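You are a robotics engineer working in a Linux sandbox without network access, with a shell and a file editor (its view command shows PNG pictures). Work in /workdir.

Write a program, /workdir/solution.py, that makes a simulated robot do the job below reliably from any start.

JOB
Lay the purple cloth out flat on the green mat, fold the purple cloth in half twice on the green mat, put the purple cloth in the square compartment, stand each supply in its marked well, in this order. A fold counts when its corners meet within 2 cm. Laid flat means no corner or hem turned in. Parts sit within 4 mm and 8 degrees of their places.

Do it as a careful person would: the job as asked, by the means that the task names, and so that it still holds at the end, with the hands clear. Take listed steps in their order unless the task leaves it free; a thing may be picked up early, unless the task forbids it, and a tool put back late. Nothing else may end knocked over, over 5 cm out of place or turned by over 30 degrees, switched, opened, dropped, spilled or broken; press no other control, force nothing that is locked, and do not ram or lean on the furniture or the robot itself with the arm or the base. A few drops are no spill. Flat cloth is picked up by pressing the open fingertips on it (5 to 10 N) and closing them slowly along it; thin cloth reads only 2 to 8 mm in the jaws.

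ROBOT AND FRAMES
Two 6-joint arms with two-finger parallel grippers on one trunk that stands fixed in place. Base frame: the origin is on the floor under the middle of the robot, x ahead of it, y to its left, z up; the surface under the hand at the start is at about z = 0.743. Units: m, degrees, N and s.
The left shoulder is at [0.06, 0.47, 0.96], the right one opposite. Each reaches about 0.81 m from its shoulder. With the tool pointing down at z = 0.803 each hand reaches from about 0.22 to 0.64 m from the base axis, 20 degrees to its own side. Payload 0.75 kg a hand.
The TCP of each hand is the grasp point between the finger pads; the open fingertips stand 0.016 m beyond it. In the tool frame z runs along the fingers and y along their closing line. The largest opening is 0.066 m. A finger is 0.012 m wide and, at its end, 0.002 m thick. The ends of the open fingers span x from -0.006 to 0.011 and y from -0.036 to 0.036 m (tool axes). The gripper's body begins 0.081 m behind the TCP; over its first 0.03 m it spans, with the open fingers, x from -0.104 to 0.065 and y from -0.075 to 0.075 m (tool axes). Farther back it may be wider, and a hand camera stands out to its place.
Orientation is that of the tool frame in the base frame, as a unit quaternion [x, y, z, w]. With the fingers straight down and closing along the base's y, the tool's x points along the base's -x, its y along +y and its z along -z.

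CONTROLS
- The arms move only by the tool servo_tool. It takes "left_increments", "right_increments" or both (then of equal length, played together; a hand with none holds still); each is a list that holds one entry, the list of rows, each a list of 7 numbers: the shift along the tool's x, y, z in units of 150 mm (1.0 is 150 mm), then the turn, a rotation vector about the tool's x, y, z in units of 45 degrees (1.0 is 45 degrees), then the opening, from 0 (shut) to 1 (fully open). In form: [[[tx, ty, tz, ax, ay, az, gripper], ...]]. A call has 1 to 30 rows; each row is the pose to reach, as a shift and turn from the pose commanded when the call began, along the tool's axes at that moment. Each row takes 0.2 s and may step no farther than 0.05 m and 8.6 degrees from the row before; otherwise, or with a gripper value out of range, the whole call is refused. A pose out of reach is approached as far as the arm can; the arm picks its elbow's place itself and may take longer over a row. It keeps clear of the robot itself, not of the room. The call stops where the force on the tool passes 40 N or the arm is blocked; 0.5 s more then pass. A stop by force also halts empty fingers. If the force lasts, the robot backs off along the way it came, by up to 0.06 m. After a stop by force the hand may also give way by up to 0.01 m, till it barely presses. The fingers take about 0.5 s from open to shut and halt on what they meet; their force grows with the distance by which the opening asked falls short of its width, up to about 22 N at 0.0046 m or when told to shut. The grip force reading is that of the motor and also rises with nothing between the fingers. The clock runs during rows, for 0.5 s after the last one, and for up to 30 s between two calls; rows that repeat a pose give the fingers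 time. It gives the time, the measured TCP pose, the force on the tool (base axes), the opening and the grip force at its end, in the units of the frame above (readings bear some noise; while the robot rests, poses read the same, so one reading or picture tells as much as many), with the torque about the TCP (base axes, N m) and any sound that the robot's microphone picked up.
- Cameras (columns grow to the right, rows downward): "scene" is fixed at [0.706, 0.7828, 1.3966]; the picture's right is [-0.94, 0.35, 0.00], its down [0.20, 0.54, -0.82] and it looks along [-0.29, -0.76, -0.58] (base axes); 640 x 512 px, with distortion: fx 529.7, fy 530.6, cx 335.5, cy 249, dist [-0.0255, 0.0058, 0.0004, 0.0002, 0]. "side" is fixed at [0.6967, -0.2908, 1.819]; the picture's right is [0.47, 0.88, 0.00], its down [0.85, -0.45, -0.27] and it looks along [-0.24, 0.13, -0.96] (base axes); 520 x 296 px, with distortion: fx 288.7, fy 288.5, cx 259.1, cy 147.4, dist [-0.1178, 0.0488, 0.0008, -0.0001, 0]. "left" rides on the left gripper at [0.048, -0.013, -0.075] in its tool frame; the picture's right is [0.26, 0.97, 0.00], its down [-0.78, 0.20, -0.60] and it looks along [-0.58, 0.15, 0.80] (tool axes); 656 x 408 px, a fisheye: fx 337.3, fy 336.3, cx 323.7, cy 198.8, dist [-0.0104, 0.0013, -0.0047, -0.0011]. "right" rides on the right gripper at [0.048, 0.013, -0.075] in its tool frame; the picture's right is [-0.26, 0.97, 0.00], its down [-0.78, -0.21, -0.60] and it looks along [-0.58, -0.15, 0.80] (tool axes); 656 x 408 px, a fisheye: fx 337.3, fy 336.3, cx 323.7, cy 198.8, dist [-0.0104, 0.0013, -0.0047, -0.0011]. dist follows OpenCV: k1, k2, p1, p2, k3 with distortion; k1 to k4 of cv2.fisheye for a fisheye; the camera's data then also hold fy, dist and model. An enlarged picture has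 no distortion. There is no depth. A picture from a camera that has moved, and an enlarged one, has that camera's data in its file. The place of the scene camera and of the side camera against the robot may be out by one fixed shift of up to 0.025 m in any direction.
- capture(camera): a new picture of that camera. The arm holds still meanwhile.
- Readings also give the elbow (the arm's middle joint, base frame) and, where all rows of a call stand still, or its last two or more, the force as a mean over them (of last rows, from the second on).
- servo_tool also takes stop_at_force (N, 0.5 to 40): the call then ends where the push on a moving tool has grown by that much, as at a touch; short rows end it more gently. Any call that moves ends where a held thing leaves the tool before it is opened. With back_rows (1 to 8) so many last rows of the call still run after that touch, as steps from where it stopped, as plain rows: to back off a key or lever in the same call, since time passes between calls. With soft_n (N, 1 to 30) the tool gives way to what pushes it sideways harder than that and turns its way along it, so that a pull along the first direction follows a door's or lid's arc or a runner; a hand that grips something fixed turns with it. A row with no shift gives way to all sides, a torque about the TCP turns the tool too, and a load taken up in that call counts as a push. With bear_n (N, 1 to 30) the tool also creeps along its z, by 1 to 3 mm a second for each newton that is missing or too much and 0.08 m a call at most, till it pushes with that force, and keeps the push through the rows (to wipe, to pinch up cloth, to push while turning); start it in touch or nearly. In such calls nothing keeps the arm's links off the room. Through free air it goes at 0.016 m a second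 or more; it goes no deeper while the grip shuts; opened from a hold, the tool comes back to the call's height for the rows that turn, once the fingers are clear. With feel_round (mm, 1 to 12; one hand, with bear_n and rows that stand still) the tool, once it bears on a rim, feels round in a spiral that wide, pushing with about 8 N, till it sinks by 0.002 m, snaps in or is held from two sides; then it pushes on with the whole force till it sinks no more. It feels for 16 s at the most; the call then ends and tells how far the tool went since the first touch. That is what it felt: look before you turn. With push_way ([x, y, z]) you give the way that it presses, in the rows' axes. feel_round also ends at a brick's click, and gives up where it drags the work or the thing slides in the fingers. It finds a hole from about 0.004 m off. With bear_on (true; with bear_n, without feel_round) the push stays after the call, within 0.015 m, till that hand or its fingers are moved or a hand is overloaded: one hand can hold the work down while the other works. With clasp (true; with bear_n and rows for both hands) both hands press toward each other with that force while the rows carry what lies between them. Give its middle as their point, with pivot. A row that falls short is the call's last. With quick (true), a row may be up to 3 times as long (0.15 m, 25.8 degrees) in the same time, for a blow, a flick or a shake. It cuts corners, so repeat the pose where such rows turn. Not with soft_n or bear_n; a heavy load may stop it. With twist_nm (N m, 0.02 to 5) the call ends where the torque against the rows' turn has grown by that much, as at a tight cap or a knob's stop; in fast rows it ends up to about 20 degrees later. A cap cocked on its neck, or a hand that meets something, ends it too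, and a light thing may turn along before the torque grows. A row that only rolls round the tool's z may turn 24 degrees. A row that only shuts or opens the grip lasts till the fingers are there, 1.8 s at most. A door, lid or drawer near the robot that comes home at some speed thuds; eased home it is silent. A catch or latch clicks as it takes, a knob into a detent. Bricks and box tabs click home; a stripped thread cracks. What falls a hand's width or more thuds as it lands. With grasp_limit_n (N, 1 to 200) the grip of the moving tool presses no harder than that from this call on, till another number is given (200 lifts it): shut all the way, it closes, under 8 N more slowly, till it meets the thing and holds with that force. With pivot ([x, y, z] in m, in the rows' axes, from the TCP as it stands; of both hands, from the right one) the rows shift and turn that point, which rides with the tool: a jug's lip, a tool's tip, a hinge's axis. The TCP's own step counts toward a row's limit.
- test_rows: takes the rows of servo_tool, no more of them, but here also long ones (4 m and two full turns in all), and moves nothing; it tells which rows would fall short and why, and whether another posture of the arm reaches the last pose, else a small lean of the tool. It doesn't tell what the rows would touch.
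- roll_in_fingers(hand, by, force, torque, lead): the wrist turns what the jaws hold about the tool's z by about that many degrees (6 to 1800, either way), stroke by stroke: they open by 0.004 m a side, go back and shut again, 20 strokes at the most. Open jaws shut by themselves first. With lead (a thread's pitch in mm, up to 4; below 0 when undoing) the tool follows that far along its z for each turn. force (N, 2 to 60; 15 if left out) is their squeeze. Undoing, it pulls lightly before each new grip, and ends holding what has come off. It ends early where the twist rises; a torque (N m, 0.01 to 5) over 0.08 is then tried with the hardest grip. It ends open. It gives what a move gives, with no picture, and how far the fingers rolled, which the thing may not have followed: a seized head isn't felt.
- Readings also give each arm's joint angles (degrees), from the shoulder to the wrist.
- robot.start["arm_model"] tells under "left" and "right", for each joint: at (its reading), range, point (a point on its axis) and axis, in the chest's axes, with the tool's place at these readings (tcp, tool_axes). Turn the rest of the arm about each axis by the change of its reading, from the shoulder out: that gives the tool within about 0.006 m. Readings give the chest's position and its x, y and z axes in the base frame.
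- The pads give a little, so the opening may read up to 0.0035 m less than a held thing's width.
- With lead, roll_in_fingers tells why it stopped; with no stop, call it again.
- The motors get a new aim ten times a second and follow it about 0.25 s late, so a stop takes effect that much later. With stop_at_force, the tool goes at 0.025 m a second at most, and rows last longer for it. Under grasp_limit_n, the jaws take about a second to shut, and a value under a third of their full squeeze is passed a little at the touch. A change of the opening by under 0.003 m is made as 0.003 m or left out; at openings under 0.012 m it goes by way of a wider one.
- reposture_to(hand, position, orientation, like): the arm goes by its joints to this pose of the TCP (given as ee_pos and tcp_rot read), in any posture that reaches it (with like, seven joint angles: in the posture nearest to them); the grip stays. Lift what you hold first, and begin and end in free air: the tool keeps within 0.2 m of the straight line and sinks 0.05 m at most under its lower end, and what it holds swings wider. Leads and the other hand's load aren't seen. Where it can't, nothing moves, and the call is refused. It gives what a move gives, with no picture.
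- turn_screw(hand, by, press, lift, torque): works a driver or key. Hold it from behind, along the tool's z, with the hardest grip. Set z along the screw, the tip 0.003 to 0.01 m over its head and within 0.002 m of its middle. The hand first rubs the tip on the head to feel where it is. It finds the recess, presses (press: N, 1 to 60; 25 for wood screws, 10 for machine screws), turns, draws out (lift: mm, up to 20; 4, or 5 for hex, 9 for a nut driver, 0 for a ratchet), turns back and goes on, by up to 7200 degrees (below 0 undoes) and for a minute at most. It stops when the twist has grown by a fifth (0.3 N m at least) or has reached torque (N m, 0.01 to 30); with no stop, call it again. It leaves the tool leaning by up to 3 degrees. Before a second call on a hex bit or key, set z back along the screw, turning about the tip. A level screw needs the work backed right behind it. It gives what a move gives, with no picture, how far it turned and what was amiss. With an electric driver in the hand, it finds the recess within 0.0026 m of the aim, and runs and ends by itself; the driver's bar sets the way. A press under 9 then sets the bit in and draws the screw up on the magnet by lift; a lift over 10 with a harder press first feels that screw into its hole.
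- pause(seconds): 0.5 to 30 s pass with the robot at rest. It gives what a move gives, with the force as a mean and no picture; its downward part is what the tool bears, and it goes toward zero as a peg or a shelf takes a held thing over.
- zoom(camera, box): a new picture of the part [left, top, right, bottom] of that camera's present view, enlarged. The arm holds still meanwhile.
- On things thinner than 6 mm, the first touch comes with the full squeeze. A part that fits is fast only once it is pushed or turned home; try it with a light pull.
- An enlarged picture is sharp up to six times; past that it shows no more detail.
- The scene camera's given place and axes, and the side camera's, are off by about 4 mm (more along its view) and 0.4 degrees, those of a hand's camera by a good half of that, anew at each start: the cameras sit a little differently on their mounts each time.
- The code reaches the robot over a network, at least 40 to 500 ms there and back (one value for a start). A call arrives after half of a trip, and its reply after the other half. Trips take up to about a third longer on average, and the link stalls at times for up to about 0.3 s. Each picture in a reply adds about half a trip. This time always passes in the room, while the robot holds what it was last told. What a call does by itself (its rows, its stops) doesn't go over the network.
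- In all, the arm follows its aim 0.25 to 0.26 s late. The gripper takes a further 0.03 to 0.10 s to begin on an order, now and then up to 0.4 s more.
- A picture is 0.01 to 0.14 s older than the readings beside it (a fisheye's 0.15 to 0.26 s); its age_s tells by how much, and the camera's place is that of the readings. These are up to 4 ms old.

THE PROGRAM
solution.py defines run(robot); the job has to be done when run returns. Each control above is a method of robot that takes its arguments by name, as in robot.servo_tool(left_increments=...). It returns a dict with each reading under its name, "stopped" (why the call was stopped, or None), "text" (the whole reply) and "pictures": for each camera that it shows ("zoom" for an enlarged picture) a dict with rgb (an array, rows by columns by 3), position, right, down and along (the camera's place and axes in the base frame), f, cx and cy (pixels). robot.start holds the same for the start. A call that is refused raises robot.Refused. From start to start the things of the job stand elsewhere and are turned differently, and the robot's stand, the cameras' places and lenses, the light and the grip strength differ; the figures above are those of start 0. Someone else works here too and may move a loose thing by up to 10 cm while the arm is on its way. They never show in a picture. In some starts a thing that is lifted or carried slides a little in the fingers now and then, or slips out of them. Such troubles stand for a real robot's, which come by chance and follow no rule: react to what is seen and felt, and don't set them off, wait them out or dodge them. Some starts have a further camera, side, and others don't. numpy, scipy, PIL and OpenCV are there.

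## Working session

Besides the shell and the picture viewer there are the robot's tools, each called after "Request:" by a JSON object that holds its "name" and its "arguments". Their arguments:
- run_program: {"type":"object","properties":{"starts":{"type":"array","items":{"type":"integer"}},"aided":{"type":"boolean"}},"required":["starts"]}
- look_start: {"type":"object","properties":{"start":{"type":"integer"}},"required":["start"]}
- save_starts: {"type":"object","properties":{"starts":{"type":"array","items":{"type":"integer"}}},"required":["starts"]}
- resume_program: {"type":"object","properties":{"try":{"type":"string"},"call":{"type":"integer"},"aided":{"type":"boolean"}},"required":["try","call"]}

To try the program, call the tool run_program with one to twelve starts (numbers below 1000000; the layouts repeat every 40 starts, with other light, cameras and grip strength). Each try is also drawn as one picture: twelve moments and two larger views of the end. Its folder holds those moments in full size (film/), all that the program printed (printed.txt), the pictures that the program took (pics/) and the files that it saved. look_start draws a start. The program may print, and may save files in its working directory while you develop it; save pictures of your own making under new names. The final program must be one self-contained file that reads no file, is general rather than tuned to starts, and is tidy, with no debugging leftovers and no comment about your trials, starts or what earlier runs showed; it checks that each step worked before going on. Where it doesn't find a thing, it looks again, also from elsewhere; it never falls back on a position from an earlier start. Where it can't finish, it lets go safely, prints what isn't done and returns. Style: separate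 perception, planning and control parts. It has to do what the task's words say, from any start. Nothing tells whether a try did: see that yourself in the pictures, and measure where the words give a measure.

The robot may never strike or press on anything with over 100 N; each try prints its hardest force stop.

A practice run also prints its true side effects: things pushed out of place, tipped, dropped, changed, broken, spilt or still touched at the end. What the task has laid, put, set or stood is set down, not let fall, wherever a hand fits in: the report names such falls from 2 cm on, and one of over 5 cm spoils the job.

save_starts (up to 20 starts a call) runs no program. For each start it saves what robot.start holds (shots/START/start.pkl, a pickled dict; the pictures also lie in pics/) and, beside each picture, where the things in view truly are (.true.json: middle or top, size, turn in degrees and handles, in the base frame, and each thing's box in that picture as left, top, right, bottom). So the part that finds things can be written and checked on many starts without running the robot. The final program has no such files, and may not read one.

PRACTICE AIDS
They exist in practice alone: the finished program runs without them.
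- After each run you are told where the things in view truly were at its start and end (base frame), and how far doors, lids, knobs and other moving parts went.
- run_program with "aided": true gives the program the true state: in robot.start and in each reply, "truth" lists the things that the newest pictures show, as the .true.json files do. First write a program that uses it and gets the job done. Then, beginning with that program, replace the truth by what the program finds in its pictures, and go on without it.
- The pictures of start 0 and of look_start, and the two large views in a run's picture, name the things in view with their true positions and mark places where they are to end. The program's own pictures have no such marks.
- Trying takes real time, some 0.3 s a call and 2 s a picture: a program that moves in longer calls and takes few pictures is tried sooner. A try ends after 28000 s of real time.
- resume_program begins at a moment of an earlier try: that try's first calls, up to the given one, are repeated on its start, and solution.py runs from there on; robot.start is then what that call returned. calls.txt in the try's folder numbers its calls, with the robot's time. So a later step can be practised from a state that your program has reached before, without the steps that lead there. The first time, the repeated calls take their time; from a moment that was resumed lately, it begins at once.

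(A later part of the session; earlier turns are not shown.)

```bash
cd /workdir/dev; cat src/10_geometry.py src/20_view.py src/30_cloth_view.py
```

```text
import itertools
import math

import cv2
import numpy as np
from scipy import ndimage
from scipy.spatial.transform import Rotation

# ======================================================================================
# Geometry
# ======================================================================================

HANDS = ("left", "right")
SIDE = {"left": 1.0, "right": -1.0}
UP = np.array([0.0, 0.0, 1.0])

MAT_Z = 0.743
TABLE_Z = MAT_Z - 0.003
MAT_HALF = np.array([0.20, 0.22])
MAT_CELL = 0.02


class Setback(Exception):
    """A step cannot be completed."""


def unit(v):
    v = np.asarray(v, float)
    return v / (np.linalg.norm(v, axis=-1, keepdims=True) + 1e-12)


def length(v):
    return np.linalg.norm(v, axis=-1)


def at_height(xy, z):
    xy = np.asarray(xy, float)[..., :2]
    return np.concatenate([xy, np.full(xy.shape[:-1] + (1,), z)], -1)


def heading(degrees):
    a = np.radians(degrees)
    return np.stack([np.cos(a), np.sin(a), np.zeros_like(a)], -1)


def bearing(v):
    return math.degrees(math.atan2(v[1], v[0]))


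def wrap(degrees, period=360.0):
    return (degrees + period / 2) % period - period / 2


def across(v):
    """Plane vectors turned a quarter turn anticlockwise."""
    return np.stack([-v[..., 1], v[..., 0]], -1)


def turn(vector):
    return Rotation.from_rotvec(vector).as_matrix()


def turn_vector(matrix):
    return Rotation.from_matrix(matrix).as_rotvec()


def pose(position, axes=None):
    t = np.eye(4)
    t[:3, 3] = position
    if axes is not None:
        t[:3, :3] = axes
    return t


def carry(t, points):
    return np.asarray(points) @ t[:3, :3].T + t[:3, 3]


def shifted(t, shift):
    return pose(t[:3, 3] + shift, t[:3, :3])


def nudge(twist, pivot):
    """The motion that turns by twist[3:] about the pivot and shifts by twist[:3]."""
    r = turn(twist[3:])
    return pose(pivot + twist[:3] - r @ pivot, r)


def twist_between(start, end):
    return np.concatenate([end[:3, 3] - start[:3, 3], turn_vector(end[:3, :3] @ start[:3, :3].T)])


def tool_axes(yaw=0.0, tilt=0.0, toward=None):
    """Fingers down, the camera facing `yaw`, the tips then swung by `tilt` toward a bearing."""
    down = turn(UP * math.radians(yaw)) @ np.diag([-1.0, 1.0, -1.0])
    way = heading(yaw if toward is None else toward)
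    return turn(np.cross(way, UP) * math.radians(tilt)) @ down


def yaw_and_lean(axes):
    """Inverse of tool_axes: the yaw, and the tilt as a level vector in degrees."""
    fingers = axes[:, 2]
    tilt = math.atan2(length(fingers[:2]), -fingers[2])
    way = unit(at_height(fingers, 0.0))
    down = turn(-np.cross(way, UP) * tilt) @ axes
    return bearing(-down[:, 0]), way * math.degrees(tilt)


def box_corners(centre, half):
    return np.asarray(centre)[:2] + np.array([[-1, -1], [1, -1], [1, 1], [-1, 1]]) * half


def robust_fit(residuals, prior, scales, start=None):
    """Gauss-Newton with Cauchy weights and a zero-mean prior (an information matrix).

    Returns the estimate, the information that the data gave, and the residuals.
    """
    x = np.zeros(len(prior)) if start is None else np.array(start, float)
    information = np.zeros_like(prior)
    for scale in scales:
        r = residuals(x)
        slope = np.stack([(residuals(x + e * 1e-6) - r) / 1e-6 for e in np.eye(len(x))], 1)
        step = np.zeros_like(x)
        for _ in range(6):
            weighted = slope.T / (1 + ((r + slope @ step) / scale) ** 2)
            information = weighted @ slope
            step = -np.linalg.solve(information + prior, weighted @ r + prior @ x)
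        x = x + step
    return x, information, residuals(x)


def twist_prior(shift, degrees):
    return np.diag(np.repeat([shift, math.radians(degrees)], 3) ** -2.0)
# ======================================================================================
# Perception: pictures
# ======================================================================================

MAT_COLOUR = np.array([69.0, 110.0, 88.0])


def blur(image, sigma):
    return cv2.GaussianBlur(np.asarray(image, np.float32), (0, 0), sigma)


def disc(radius):
    size = 2 * max(int(round(radius)), 1) + 1
    return cv2.getStructuringElement(cv2.MORPH_ELLIPSE, (size, size))


def morph(mask, operation, radius):
    return cv2.morphologyEx(mask.astype(np.uint8), operation, disc(radius)) > 0


def outlines(mask):
    found = cv2.findContours(mask.astype(np.uint8), cv2.RETR_EXTERNAL, cv2.CHAIN_APPROX_NONE)[0]
    return [c[:, 0].astype(float) for c in sorted(found, key=cv2.contourArea, reverse=True)]


def sample(image, pixels, outside=None):
    """Bilinear values of a one-channel image; beyond its border `outside`, or the nearest value."""
    return ndimage.map_coordinates(np.asarray(image, np.float32), [pixels[..., 1], pixels[..., 0]], order=1,
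                                   mode="nearest" if outside is None else "constant", cval=outside or 0.0)


def snap(image, pixels, normals, reach):
    """Slide pixels along their normals to where the image rises most; also gives that rise per pixel."""
    steps = np.arange(-reach - 1, reach + 1.01, 0.25)
    profile = sample(image, pixels[:, None] + steps[None, :, None] * normals[:, None])
    rise = 4 * ndimage.gaussian_filter1d(profile, 3, axis=1, order=1, mode="nearest")
    best = rise[:, 4:-4].argmax(1) + 4
    before, peak, after = (rise[np.arange(len(best)), best + k] for k in (-1, 0, 1))
    fine = np.clip((after - before) / np.maximum(4 * peak - 2 * before - 2 * after, 1e-9), -1, 1)
    return pixels + normals * (steps[best] + 0.25 * fine)[:, None], peak


class View:
    """A picture with its lens and the camera's pose in the table frame, as given and as corrected."""

    def __init__(self, picture, frame):
        self.rgb = np.asarray(picture["rgb"], np.float32)
        self.size = np.array(self.rgb.shape[1::-1])
        u, _, vt = np.linalg.svd(np.column_stack([picture["right"], picture["down"], picture["along"]]))
        self.nominal = frame @ pose(picture["position"], u @ vt)
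        self.pose = self.nominal
        self.focal = np.array([picture["f"], picture.get("fy", picture["f"])], float)
        self.centre = np.array([picture["cx"], picture["cy"]], float)
        self.fisheye = picture.get("model") == "fisheye"
        self.dist = np.asarray(picture.get("dist", np.zeros(5)), float)

    @property
    def eye(self):
        return self.pose[:3, 3]

    def project(self, points):
        c = (np.asarray(points, float) - self.eye) @ self.pose[:3, :3]
        if self.fisheye:
            r = length(c[..., :2]) + 1e-12
            angle = np.arctan2(r, c[..., 2])
            bend = np.polyval([*self.dist[::-1], 1.0], np.minimum(angle, 1.35) ** 2)
            xy = c[..., :2] * (angle * bend / r)[..., None]
        else:
            x, y = (c[..., k] / np.maximum(c[..., 2], 1e-3) for k in (0, 1))
            k1, k2, p1, p2, k3 = self.dist
            s = np.minimum(x * x + y * y, 2.0)
            bend = np.polyval([k3, k2, k1, 1.0], s)
            xy = np.stack([x * bend + 2 * p1 * x * y + p2 * (s + 2 * x * x),
                           y * bend + 2 * p2 * x * y + p1 * (s + 2 * y * y)], -1)
        return xy * self.focal + self.centre

    def rays(self, pixels):
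        pixels = np.asarray(pixels, float)
        if pixels.size == 0:
            return np.zeros((0, 3))
        lens = np.diag([*self.focal, 1.0])
        lens[:2, 2] = self.centre
        straighten = cv2.fisheye.undistortPoints if self.fisheye else cv2.undistortPoints
        xy = straighten(pixels.reshape(-1, 1, 2).copy(), lens, self.dist).reshape(pixels.shape)
        return unit(at_height(xy, 1.0)) @ self.pose[:3, :3].T

    def on_plane(self, pixels, z):
        return meet_plane(self.eye, self.rays(pixels), z)

    def shows(self, pixels, margin=2):
        return np.all((pixels >= margin) & (pixels <= self.size - 1 - margin), -1)

    def pixel_size(self, point):
        return length(np.asarray(point) - self.eye) / self.focal[0]

    def from_above(self, image, points, outside=0):
        """The image's values at a grid of points in the room."""
        pixels = self.project(points).astype(np.float32)
        return cv2.remap(np.asarray(image, np.float32), pixels[..., 0], pixels[..., 1], cv2.INTER_LINEAR,
                         borderValue=outside)

    def tints(self, sigma=0.8):
        """Log ratios of red and of blue to green, and the brightest channel."""
        smooth = blur(self.rgb, sigma) + 3
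        return np.log(smooth[..., 0] / smooth[..., 1]), np.log(smooth[..., 2] / smooth[..., 1]), smooth.max(-1)


def meet_plane(eye, rays, z):
    return eye + rays * ((z - eye[2]) / np.minimum(rays[..., 2], -0.02))[..., None]


class Grid:
    """A level raster over the table; its columns run along x and its rows along y."""

    def __init__(self, centre, half, step):
        self.low = np.asarray(centre, float)[:2] - half
        self.step = step
        count = np.broadcast_to(np.round(2 * np.asarray(half) / step).astype(int) + 1, 2)
        self.xy = self.place(np.stack(np.meshgrid(np.arange(count[0]), np.arange(count[1])), -1))

    def place(self, cells):
        return self.low + np.asarray(cells) * self.step

    def cell(self, xy):
        return (np.asarray(xy)[..., :2] - self.low) / self.step


# ======================================================================================
# Perception: the mat and the fingers as calibration targets
# ======================================================================================

# The fingertips' middle in the tool frame, and the edges of a finger that its camera sees in outline.
TIP = np.array([0.0033, 0.0, 0.017])
FINGER_EDGES = np.array([[[0.0110, 0.0098, 0.0017], [0.0087, 0.0034, 0.0143]],
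                         [[0.0068, 0.0000, 0.0170], [-0.0002, 0.0000, 0.0170]],
                         [[-0.0024, 0.0002, 0.0148], [-0.0060, 0.0012, 0.0043]]])


def mat_mask(view):
    red, blue, bright = view.tints()
    green = (red < -0.2) & (blue < -0.08) & (blue > red - 0.12)
    if green.any():
        green &= bright > 0.4 * np.percentile(bright[green], 70)
    return morph(morph(green, cv2.MORPH_OPEN, 1), cv2.MORPH_CLOSE, 2)


def colour_gain(view):
    """Channel gains that give the mat its usual colour, or None without enough mat in view."""
    inner = morph(mat_mask(view), cv2.MORPH_ERODE, 3)
    return (MAT_COLOUR / np.median(view.rgb[inner], 0)).astype(np.float32) if inner.sum() > 1000 else None


def find_mat(view):
    """The mat's middle and yaw as this camera has them, or None."""
    grid = Grid([0.5, 0.0], np.array([0.45, 0.6]), 0.002)
    seen = view.from_above(mat_mask(view), at_height(grid.xy, MAT_Z)) > 0.5
    for outline in outlines(morph(seen, cv2.MORPH_OPEN, 3))[:1]:
        centre, size, yaw = cv2.minAreaRect(outline.astype(np.float32))
        if np.abs(np.sort(size) * grid.step - 2 * MAT_HALF).max() < 0.04:
            return at_height(grid.place(centre), MAT_Z), wrap(yaw, 90.0)
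    return None


def mat_border(view, mask):
    """Pixels where the mat ends and the table begins."""
    pixels = np.vstack([np.zeros((0, 2))] + [c[::2] for c in outlines(mask) if len(c) > 40])
    down, right = np.gradient(blur(mask, 2))
    out = -unit(np.stack([sample(right, pixels), sample(down, pixels)], -1))
    red, blue, _ = view.tints()
    level = blur(view.rgb[..., 0], 0.6)
    beyond = pixels + 5 * out
    wood = ((sample(level, beyond) > 1.4 * sample(level, pixels - 4 * out))
            & (sample(red, beyond) > 0.03) & (sample(blue, beyond) < -0.18))
    return snap(level, pixels[wood], out[wood], 3)[0]


def mat_lines(view, mask):
    """Pixels on the crests of the mat's grid lines."""
    level = np.log(view.rgb.sum(-1) + 10)
    dx, dy, xx, yy, xy = (ndimage.gaussian_filter(level, 1.2, order=o, truncate=6)
                          for o in ((0, 1), (1, 0), (0, 2), (2, 0), (1, 1)))
    bend = (xx + yy) / 2 - np.hypot((xx - yy) / 2, xy)
    angle = 0.5 * np.arctan2(-2 * xy, yy - xx)
    normal = np.stack([np.cos(angle), np.sin(angle)], -1)
    offset = -(dx * normal[..., 0] + dy * normal[..., 1]) / np.minimum(bend, -1e-9)
    crest = morph(mask, cv2.MORPH_ERODE, 6) & (np.abs(offset) < 0.55)
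    if crest.any():
        crest &= bend < min(-0.008, 0.5 * np.percentile(bend[crest], 5))
    pixels = np.argwhere(crest)[:, ::-1] + normal[crest] * offset[crest][:, None]
    return pixels[::len(pixels) // 1000 + 1]


def sight_on_mat(view, mat, pivot, prior, use_grid=True):
    """The twist about `pivot` that makes the camera agree with the mat, and its information; or None."""
    mask = mat_mask(view)

    def hits(rays, twist):
        move = nudge(twist, pivot)
        return (meet_plane(carry(move, view.eye), rays @ move[:3, :3].T, MAT_Z) - mat)[:, :2]

    def usable(pixels, coarsest):
        rays = view.rays(pixels)
        grain = (view.eye[2] - MAT_Z) / np.minimum(rays[:, 2], -0.02) ** 2 / view.focal[0]
        return rays[grain < coarsest], grain[grain < coarsest]

    border, border_grain = usable(mat_border(view, mask), 0.005)
    lines, line_grain = usable(mat_lines(view, mask), 0.0016)
    if len(border) < 40:
        return None

    def off_border(twist):
        return (np.abs(hits(border, twist)) - MAT_HALF).max(1) / border_grain

    def off_lines(twist):
        d = wrap(hits(lines, twist), MAT_CELL)
        return np.where(np.abs(d[:, 0]) < np.abs(d[:, 1]), d[:, 0], d[:, 1]) / line_grain

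    def off_both(twist):
        return np.concatenate([0.5 * off_border(twist), off_lines(twist)])

    twist, information, _ = robust_fit(lambda t: 0.3 * off_border(t), prior, (12, 6, 3, 1, 0.5, 0.3))
    if use_grid and len(lines) > 150:
        fine, fine_information, _ = robust_fit(off_both, prior, (4, 2, 1, 0.7, 0.7), twist)
        if np.median(np.abs(off_lines(fine))) < 0.7 and np.percentile(np.abs(off_border(fine)), 85) < 2.5:
            return fine, fine_information
    return (twist, information * 0.1) if np.median(np.abs(off_border(twist))) < 1.0 else None


def camera_seat(shots):
    """How far a hand's camera sits off its nominal place, from (view, tool pose, opening) shots."""
    along = np.linspace(0, 1, 8)[:, None]
    points = np.vstack([a + (b - a) * along for a, b in FINGER_EDGES])
    ways = np.repeat(unit(FINGER_EDGES[:, 1] - FINGER_EDGES[:, 0]), len(along), 0)
    seat = np.zeros(3)
    for reach in (20, 10, 5, 3):
        marks = []
        for (view, tool, opening), side in itertools.product(shots, (-1, 1)):
            mirror = np.array([1, side, 1])
            edge = (points + [0, opening / 2, 0]) * mirror
            pixels = view.project(carry(tool, edge - seat))
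            normals = side * across(unit(view.project(carry(tool, edge - seat + 0.001 * ways * mirror)) - pixels))
            found, rise = snap(np.minimum(view.rgb[..., 1], 130), pixels, normals, reach)
            good = rise > 6
            marks.append((view, tool, edge[good], found[good], normals[good]))

        def misfit(shift):
            return np.concatenate([((v.project(carry(t, e - shift)) - q) * n).sum(1) for v, t, e, q, n in marks])

        seat = robust_fit(misfit, np.eye(3) / 0.003 ** 2, (reach / 3, reach / 6), seat)[0]
    return seat
# ======================================================================================
# Perception: the cloth
# ======================================================================================

CLOTH_SIDE = 0.33
OUTLINE_STEP = 0.002


def cloth_masks(view):
    """Where a picture shows the cloth, and where a dark part of the robot hides the table."""
    red, blue, bright = view.tints()
    purple = morph((blue > 0.28) & (red > -0.05) & (red < blue + 0.1), cv2.MORPH_OPEN, 1)
    petal = (bright > 95) & (blue > -0.08) & (red > -0.15) & (red < 0.45)
    leaf = (red < 0.02) & (blue < red - 0.25)
    grain = (view.eye[2] - MAT_Z) / view.focal[0]
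    cloth = purple | (petal & (ndimage.distance_transform_edt(~purple) * grain < 0.010))
    cloth = morph(cloth | (leaf & morph(cloth, cv2.MORPH_CLOSE, min(0.008 / grain, 20))), cv2.MORPH_CLOSE, 2)
    red, blue, bright = view.tints(1.5)
    dark = ~cloth & (red > -0.15) & (bright < np.where(blue > -0.22, 110, 55))
    return cloth, morph(morph(dark, cv2.MORPH_OPEN, 3), cv2.MORPH_DILATE, 4)


def evenly_spaced(loop, step):
    closed = np.vstack([loop, loop[:1]])
    run = np.append(0.0, np.cumsum(length(np.diff(closed, axis=0))))
    marks = np.arange(0.0, run[-1], step)
    return np.column_stack([np.interp(marks, run, closed[:, k]) for k in (0, 1)])


class Silhouette:
    """The cloth's shape from above, each part taken from the steepest view that shows it."""

    def __init__(self, views, centre, half=0.32, z=MAT_Z + 0.002):
        self.grid = Grid(centre, half, 0.001)
        points = at_height(self.grid.xy, z)
        vote = np.zeros(points.shape[:2])
        for view in views:
            cloth, hidden = cloth_masks(view)
            says = view.from_above(np.where(hidden, 0.0, 2.0 * cloth - 1), points)
            vote += says * unit(view.eye - points)[..., 2] ** 6
        self.known = vote != 0
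        loops = outlines(morph(morph(vote > 0, cv2.MORPH_CLOSE, 4), cv2.MORPH_OPEN, 1))
        self.mask = np.zeros(vote.shape, np.uint8)
        cv2.fillPoly(self.mask, [loop.astype(np.int32) for loop in loops[:1]], 1)
        self.area = self.mask.sum() * self.grid.step ** 2
        self.found = self.area > 0.002
        if self.found:
            self.centre = self.grid.xy[self.mask > 0].mean(0)
            loop = ndimage.gaussian_filter1d(self.grid.place(loops[0][::-1]), 1.0, axis=0, mode="wrap")
            self.outline = evenly_spaced(loop, OUTLINE_STEP)
            self.depths = (ndimage.distance_transform_edt(self.mask)
                           - ndimage.distance_transform_edt(1 - self.mask)) * self.grid.step

    def depth(self, xy):
        """How far inside the outline the points lie."""
        return sample(self.depths, self.grid.cell(np.atleast_2d(xy)))

    def entry(self, xy, inward):
        """Where a line through the point enters the cloth."""
        line = xy + np.arange(-0.04, 0.16, 0.001)[:, None] * inward
        return line[(self.depth(line) > 0).argmax()]

    def along(self, index, distance=0.0):
        """The outline's point at that distance anticlockwise from the given one."""
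        return self.outline[(index + int(round(distance / OUTLINE_STEP))) % len(self.outline)]

    def angles(self, scale):
        """The inner angle at each point of the outline, in degrees."""
        every = np.arange(len(self.outline))
        ahead, behind = (self.along(every, d) - self.outline for d in (scale, -scale))
        return np.degrees(np.arctan2((across(ahead) * behind).sum(1), (ahead * behind).sum(1))) % 360

    def tips(self):
        """Indices of the outline's pointed places."""
        angles = (self.angles(0.016) + self.angles(0.036)) / 2
        return np.flatnonzero((angles == ndimage.minimum_filter1d(angles, 21, mode="wrap")) & (angles < 150))

    def stretch(self, first, last):
        """The outline from one index anticlockwise to another."""
        return self.along(first + np.arange((last - first) % len(self.outline) + 1))

    def quadrangle(self):
        """The corners, anticlockwise, of four straight edges fitted to the outline."""
        corners = cv2.boxPoints(cv2.minAreaRect((self.outline * 1000).astype(np.float32))).astype(float) / 1000
        for _ in range(2):
            inward = across(unit(np.roll(corners, -1, 0) - corners))
            nearest = ((self.outline[:, None] - corners) * inward).sum(-1).argmin(1)
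            if np.bincount(nearest, minlength=4).min() < 8:
                break
            lines = np.array([cv2.fitLine(self.outline[nearest == k] * 1000, cv2.DIST_HUBER, 1.0, 0.01, 0.001)[:, 0]
                              for k in range(4)], float)
            normals = across(lines[:, :2])
            if np.abs((normals * inward).sum(1)).min() < 0.95:
                break
            offsets = (normals * lines[:, 2:]).sum(1) / 1000
            corners = np.array([np.linalg.solve(normals[[k - 1, k]], offsets[[k - 1, k]]) for k in range(4)])
        return corners

    def faults(self):
        """For each corner of the quadrangle and each edge after it: how far the outline strays from it."""
        corners = self.quadrangle()
        edges = [np.abs(self.depth(np.linspace(corners[k], corners[(k + 1) % 4], 40)[4:-4])).max() for k in range(4)]
        return length(self.outline[:, None] - corners).min(0), np.array(edges)
```

```bash
cd /workdir/dev; cat src/40_arm.py src/50_cloth_plan.py
```

```text
# ======================================================================================
# Planning: the arms' kinematics and reach
# ======================================================================================

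FULL_OPENING = 0.066
LOWEST_ELBOW = math.radians(12.5)

# Spheres that cover the gripper: the centre from the fingertips in tool axes, and the radius.
HAND_SPHERES = np.array([[0.0, 0.0, -0.035, 0.028], [0.0, 0.035, -0.075, 0.025], [0.0, -0.035, -0.075, 0.025],
                         [0.0, 0.05, -0.125, 0.035], [0.0, -0.05, -0.125, 0.035], [-0.08, 0.0, -0.125, 0.035],
                         [0.04, 0.0, -0.11, 0.03], [0.0, 0.0, -0.165, 0.045], [0.0, 0.0, -0.215, 0.04]])


class Arm:
    """One arm's geometry, and a learnt model of how its true pose differs from its readings."""

    def __init__(self, model, chest):
        points = carry(chest, np.array(model["point"]))
        self.shoulder = points[1]
        self.upper = length(points[3] - points[1])
        self.fore = length(points[5] - points[3])
        self.hand = length(carry(chest, np.array(model["tcp"])) - points[5])
        self.reach = self.upper + self.fore - 0.014
        self.tip = pose(TIP)
        self.information = np.eye(18)
        self.error = np.zeros(18)

    def jacobian(self, tool):
        """The tool's twist per radian of each joint, in the elbow-up posture."""
        wrist = tool[:3, 3] - self.hand * tool[:3, 2]
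        out = wrist - self.shoulder
        span = min(length(out), self.upper + self.fore - 0.004)
        hinge = unit(np.cross(UP, out))
        rise = math.acos((span ** 2 + self.upper ** 2 - self.fore ** 2) / (2 * span * self.upper))
        elbow = self.shoulder + turn(-hinge * rise) @ unit(out) * self.upper
        forearm = unit(wrist - elbow)
        axes = np.array([UP, hinge, hinge, forearm, unit(np.cross(forearm, tool[:3, 2])), tool[:3, 2]])
        pivots = np.array([self.shoulder, self.shoulder, elbow, wrist, wrist, wrist])
        return np.vstack([np.cross(axes, tool[:3, 3] - pivots).T, axes.T])

    def error_basis(self, tool):
        """Twists from one standard deviation of each joint offset, tool offset and base offset."""
        zero, one, axes = np.zeros((3, 3)), np.eye(3), tool[:3, :3]
        lever = np.cross(one, tool[:3, 3] - self.shoulder).T
        return np.hstack([self.jacobian(tool) * [0.01, 0.01, 0.015, 0.04, 0.03, 0.04],
                          np.vstack([axes, zero]) * 0.005, np.vstack([zero, axes]) * 0.01,
                          np.vstack([one, zero]) * 0.02, np.vstack([lever, one]) * 0.015])

    def correction(self, reading):
        return nudge(self.error_basis(reading) @ self.error, reading[:3, 3])

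    def certainty(self, reading):
        basis = self.error_basis(reading)
        spread = basis @ np.linalg.solve(self.information, basis.T)
        return np.linalg.inv(spread + np.linalg.inv(twist_prior(0.001, 0.2)))

    def learn(self, reading, twist, information):
        """Take in a sighting that found the corrected pose still off by `twist`."""
        basis = self.error_basis(reading)
        total = twist_between(reading, nudge(twist, reading[:3, 3]) @ self.correction(reading) @ reading)
        noise = np.linalg.inv(information + twist_prior(0.1, 20)) + np.linalg.inv(twist_prior(0.00025, 0.06))
        weighted = basis.T @ np.linalg.inv(noise)
        self.information += weighted @ basis
        self.error += np.linalg.solve(self.information, weighted @ (total - basis @ self.error))

    def tips_at(self, reading):
        return self.correction(reading) @ reading @ self.tip

    def reading_for(self, tips):
        tool = tips @ np.linalg.inv(self.tip)
        reading = tool
        for _ in range(3):
            reading = np.linalg.inv(self.correction(reading)) @ tool
        return reading

    def azimuth(self, point):
        return bearing(np.asarray(point)[:2] - self.shoulder[:2])

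    def wrist(self, tips):
        """Where the joint readings have the wrist at this fingertip pose."""
        return carry(self.reading_for(tips), [0.0, 0.0, -self.hand])

    def slack(self, wrists):
        """How much farther out the wrist could be, given the arm's length and the shoulder's range."""
        out = wrists - self.shoulder
        r, z = length(out[..., :2]), out[..., 2]
        from_elbow = np.hypot(r - self.upper * math.cos(LOWEST_ELBOW), z - self.upper * math.sin(LOWEST_ELBOW))
        low = z < r * math.tan(LOWEST_ELBOW)
        return np.minimum(self.reach - np.hypot(r, z), np.where(low, self.fore - from_elbow, 1.0))

    def within_reach(self, tips, toward=None, most=80.0):
        """The pose with its tips swung toward a bearing just as far as the reach demands; or None."""
        point, wrist = tips[:3, 3], self.wrist(tips)
        if self.slack(wrist) >= -0.002:
            return tips
        hinge = np.cross(heading(self.azimuth(point) if toward is None else toward), UP)
        swings = turn(np.radians(np.arange(0.0, most + 0.1, 0.5))[:, None] * hinge)
        backs = swings @ tips[:3, 2] * -(self.hand + TIP[2])
        best = 0
        for _ in range(2):
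            best = np.minimum(self.slack(wrist + backs - backs[best]), 0.0).argmax()
            swung = pose(point, swings[best] @ tips[:3, :3])
            wrist = self.wrist(swung)
        return swung if self.slack(wrist) >= -0.002 else None

    def reaching(self, point, yaw=None, least_tilt=0.0):
        """A fingertip pose in free air, at the point or else as near to it as the arm gets."""
        outward = self.azimuth(point)
        axes = tool_axes(outward if yaw is None else yaw, least_tilt, outward)
        most = np.interp(point[2] - MAT_Z, [0.0, 0.12], [42.0, 68.0]) - least_tilt
        for short in np.arange(0.0, 0.5, 0.005):
            found = self.within_reach(pose(point - short * heading(outward), axes), most=max(most, 0.0))
            if found is not None:
                return found
        raise Setback("a place is out of reach")

    def sweep(self, start, end, count):
        """Poses on the straight way between two, within reach and with the wrist rolling within its range."""
        ends = []
        for t in (start, end):
            yaw, lean = yaw_and_lean(t[:3, :3])
            outward = self.azimuth(t[:3, 3])
            ends.append(np.array([*t[:3, 3], outward + wrap(yaw - outward), *lean[:2]]))
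        way = [pose(v[:3], tool_axes(v[3], length(v[4:]), bearing(v[4:]))) for v in np.linspace(*ends, count + 1)[1:]]
        swung = [self.within_reach(t, most=30.0) for t in way[:-1]]
        return [t if s is None else s for t, s in zip(way, swung)] + [end]

    def spheres(self, tips):
        """Spheres that cover the gripper and the forearm."""
        wrist = carry(tips, HAND_SPHERES[-1, :3])
        back = unit(0.3 * UP - heading(self.azimuth(wrist)))
        centres = np.vstack([carry(tips, HAND_SPHERES[:, :3]), wrist + np.outer([0.06, 0.12, 0.18, 0.24], back)])
        return centres, np.append(HAND_SPHERES[:, 3], [0.04] * 4)

    def room_from_platform(self, tips):
        """The gripper's distance from the platform that carries the arms."""
        beyond = carry(self.reading_for(tips) @ self.tip, HAND_SPHERES[:, :3]) - self.shoulder - [0.11, 0.0, -0.125]
        return (length(np.maximum(beyond[:, ::2], 0.0)) - HAND_SPHERES[:, 3]).min()


def room_between(arms, poses):
    (a, a_radii), (b, b_radii) = (arms[h].spheres(poses[h]) for h in HANDS)
    return (length(a[:, None] - b) - a_radii[:, None] - b_radii).min()
# ======================================================================================
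# Planning: holds on the cloth and the ways to lay it
# ======================================================================================
# A hold is a dict from hand to fingertip pose.

PINCH_OPENING = 0.044
HAND_ROOM = 0.02
PLATFORM_ROOM = 0.03
HANG_RANGE = (0.22, 0.72)


def work_centre(mat):
    """The place on the mat for the open cloth that both arms reach best."""
    return np.array([np.clip(0.46, mat[0] - 0.025, mat[0] + 0.025), mat[1] + 0.01, MAT_Z])


def middle_of(hold):
    return np.mean([tips[:3, 3] for tips in hold.values()], 0)


def line_of(hold):
    """From the right hand's fingertips to the left hand's."""
    return at_height(hold["left"][:3, 3] - hold["right"][:3, 3], 0.0)


def moved(hold, shift):
    return {h: shifted(tips, shift) for h, tips in hold.items()}


def widened(hold, extra):
    return {h: shifted(tips, SIDE[h] * unit(line_of(hold)) * extra / 2) for h, tips in hold.items()}


def reachable(arms, hold):
    """The poses in free air, each swung outward if the reach demands it."""
    swung = {h: arms[h].within_reach(tips, most=70.0) for h, tips in hold.items()}
    return {h: arms[h].reaching(tips[:3, 3], yaw_and_lean(tips[:3, :3])[0]) if swung[h] is None else swung[h]
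            for h, tips in hold.items()}


def level_pose(arm, point, yaw, least_tilt=0.0):
    """A pose with both fingertips at the point's height that the arm reaches, clear of its platform; or None."""
    outward = arm.azimuth(point)
    for tilt in np.arange(least_tilt, 42.1, 8.0):
        tips = pose(point, tool_axes(yaw, tilt, wrap(yaw, 180.0)))
        tips = arm.within_reach(tips, outward + wrap(yaw - outward, 180.0), 42.0 - tilt)
        if tips is None or arm.room_from_platform(tips) > PLATFORM_ROOM:
            return tips
        tips = pose(point, tool_axes(yaw, -tilt, wrap(yaw, 180.0)))
        if arm.slack(arm.wrist(tips)) > 0 and arm.room_from_platform(tips) > PLATFORM_ROOM:
            return tips
    return None


def closing_along(arm, point, way, least_tilt=0.0):
    """A level pose whose jaws close as nearly along `way` as the arm allows; or None."""
    outward = arm.azimuth(point)
    for skew in (0, 8, -8, 16, -16, 24, -24, 34, -34, 45, -45):
        tips = level_pose(arm, point, outward + wrap(bearing(way) + 90 + skew - outward, 180.0), least_tilt)
        if tips is not None:
            return tips
    return None


def pinch_options(arm, shape, spot, closing, bite):
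    """(cost, pose) for pinches as near to the spot as gets enough cloth between the jaws, best first.

    `closing` is the bearing along which the jaws should rather close, and `bite` the mean distance
    from the outline of the cloth between them.
    """
    places = Grid(spot, 0.05, 0.002).xy.reshape(-1, 2)
    options = []
    for yaw in closing + np.arange(0.0, 360.0, 15.0):
        roll = abs(wrap(yaw - arm.azimuth(spot)))
        if roll > 115:
            continue
        jaws = np.outer(np.linspace(-0.5, 0.5, 11), heading(yaw + 90)[:2]) * PINCH_OPENING
        caught = np.clip(shape.depth(places[:, None] + jaws), 0.0, 1.5 * bite).mean(1)
        centre = places[(length(places - spot) + 30 * np.maximum(bite - caught, 0.0)).argmin()]
        tips = level_pose(arm, at_height(centre, MAT_Z), yaw)
        if tips is not None:
            tilt = length(yaw_and_lean(tips[:3, :3])[1])
            options.append((abs(wrap(yaw + 90 - closing, 180.0)) / 60 + (tilt / 35) ** 2 + roll / 400, tips))
    return sorted(options, key=lambda option: option[0])


def single_hold(arms, shape, spot, bite, hands=HANDS):
    """The better hand's pinch at a spot; or None."""
    options = [(cost, h, tips) for h in hands
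               for cost, tips in pinch_options(arms[h], shape, spot, bearing(shape.centre - spot) + 90, bite)[:1]]
    if not options:
        return None
    _, hand, tips = min(options, key=lambda option: option[0] - 2 * SIDE[option[1]] * spot[1])
    return {hand: tips}


def double_hold(arms, shape, spots, bite):
    """Pinches at two spots, closing across the line between them, with the hands clear of each other; or None."""
    spots = sorted(spots, key=lambda spot: -spot[1])
    closing = bearing(spots[0] - spots[1]) + 90
    options = [pinch_options(arms[h], shape, spot, closing, bite) for h, spot in zip(HANDS, spots)]
    for pair in sorted(itertools.product(*options), key=lambda pair: pair[0][0] + pair[1][0]):
        hold = {h: tips for h, (_, tips) in zip(HANDS, pair)}
        if room_between(arms, hold) > HAND_ROOM + 0.01:
            return hold
    return None


def likely_hems(shape):
    """(log odds, spots) that two pointed places of the outline are the ends of one hem, the likeliest first."""
    angles, found = shape.angles(0.016), []
    for pair in itertools.combinations(shape.tips(), 2):
        spots = shape.outline[list(pair)]
        chord, normal = length(spots[1] - spots[0]) / CLOTH_SIDE, across(unit(spots[1] - spots[0]))
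        bulge = min(np.abs((shape.stretch(*ends) - spots[0]) @ normal).max() for ends in (pair, pair[::-1]))
        blunt = np.maximum(angles[list(pair)] - 95, 0).sum()
        found.append((24 * abs((shape.centre - spots[0]) @ normal) - 5 * bulge - 0.038 * blunt - 0.7
                      - 4 * max(0.93 - chord, 0) - 28 * max(chord - 1.02, 0.5 - chord, 0), spots))
    return sorted(found, key=lambda hem: -hem[0])


def farthest_pair(shape):
    """Indices of the outline's two points farthest apart, the one nearer to the robot first."""
    apart = length(shape.outline[:, None] - shape.outline)
    return sorted(np.unravel_index(apart.argmax(), apart.shape), key=lambda k: shape.outline[k, 0])


def squared_up(arms, hold, middle, share=1.0):
    """The hold moved to a new middle, and turned by that share toward lying along y."""
    line, poses = line_of(hold), {}
    swing = share * wrap(90 - bearing(line))
    for h, tips in hold.items():
        point = middle + SIDE[h] * heading(bearing(line) + swing) * length(line) / 2
        outward = arms[h].azimuth(point)
        roll = wrap(yaw_and_lean(tips[:3, :3])[0] - outward) + swing
        poses[h] = pose(point, tool_axes(np.clip(outward + np.clip(roll, -100, 100), -110, 110)))
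    return poses


def draping(end, way, drop, run):
    """Holds that draw cloth, hanging `drop` long, over the table along `way` and down to the end poses."""
    knee = 0.82 * drop
    return [moved(end, UP * height - way * back)
            for back, height in ((run, drop + 0.025), (run - 0.02, drop), (min(knee + 0.02, run - 0.05), knee),
                                 (0.04, 0.035), (0.0, 0.0))]
```

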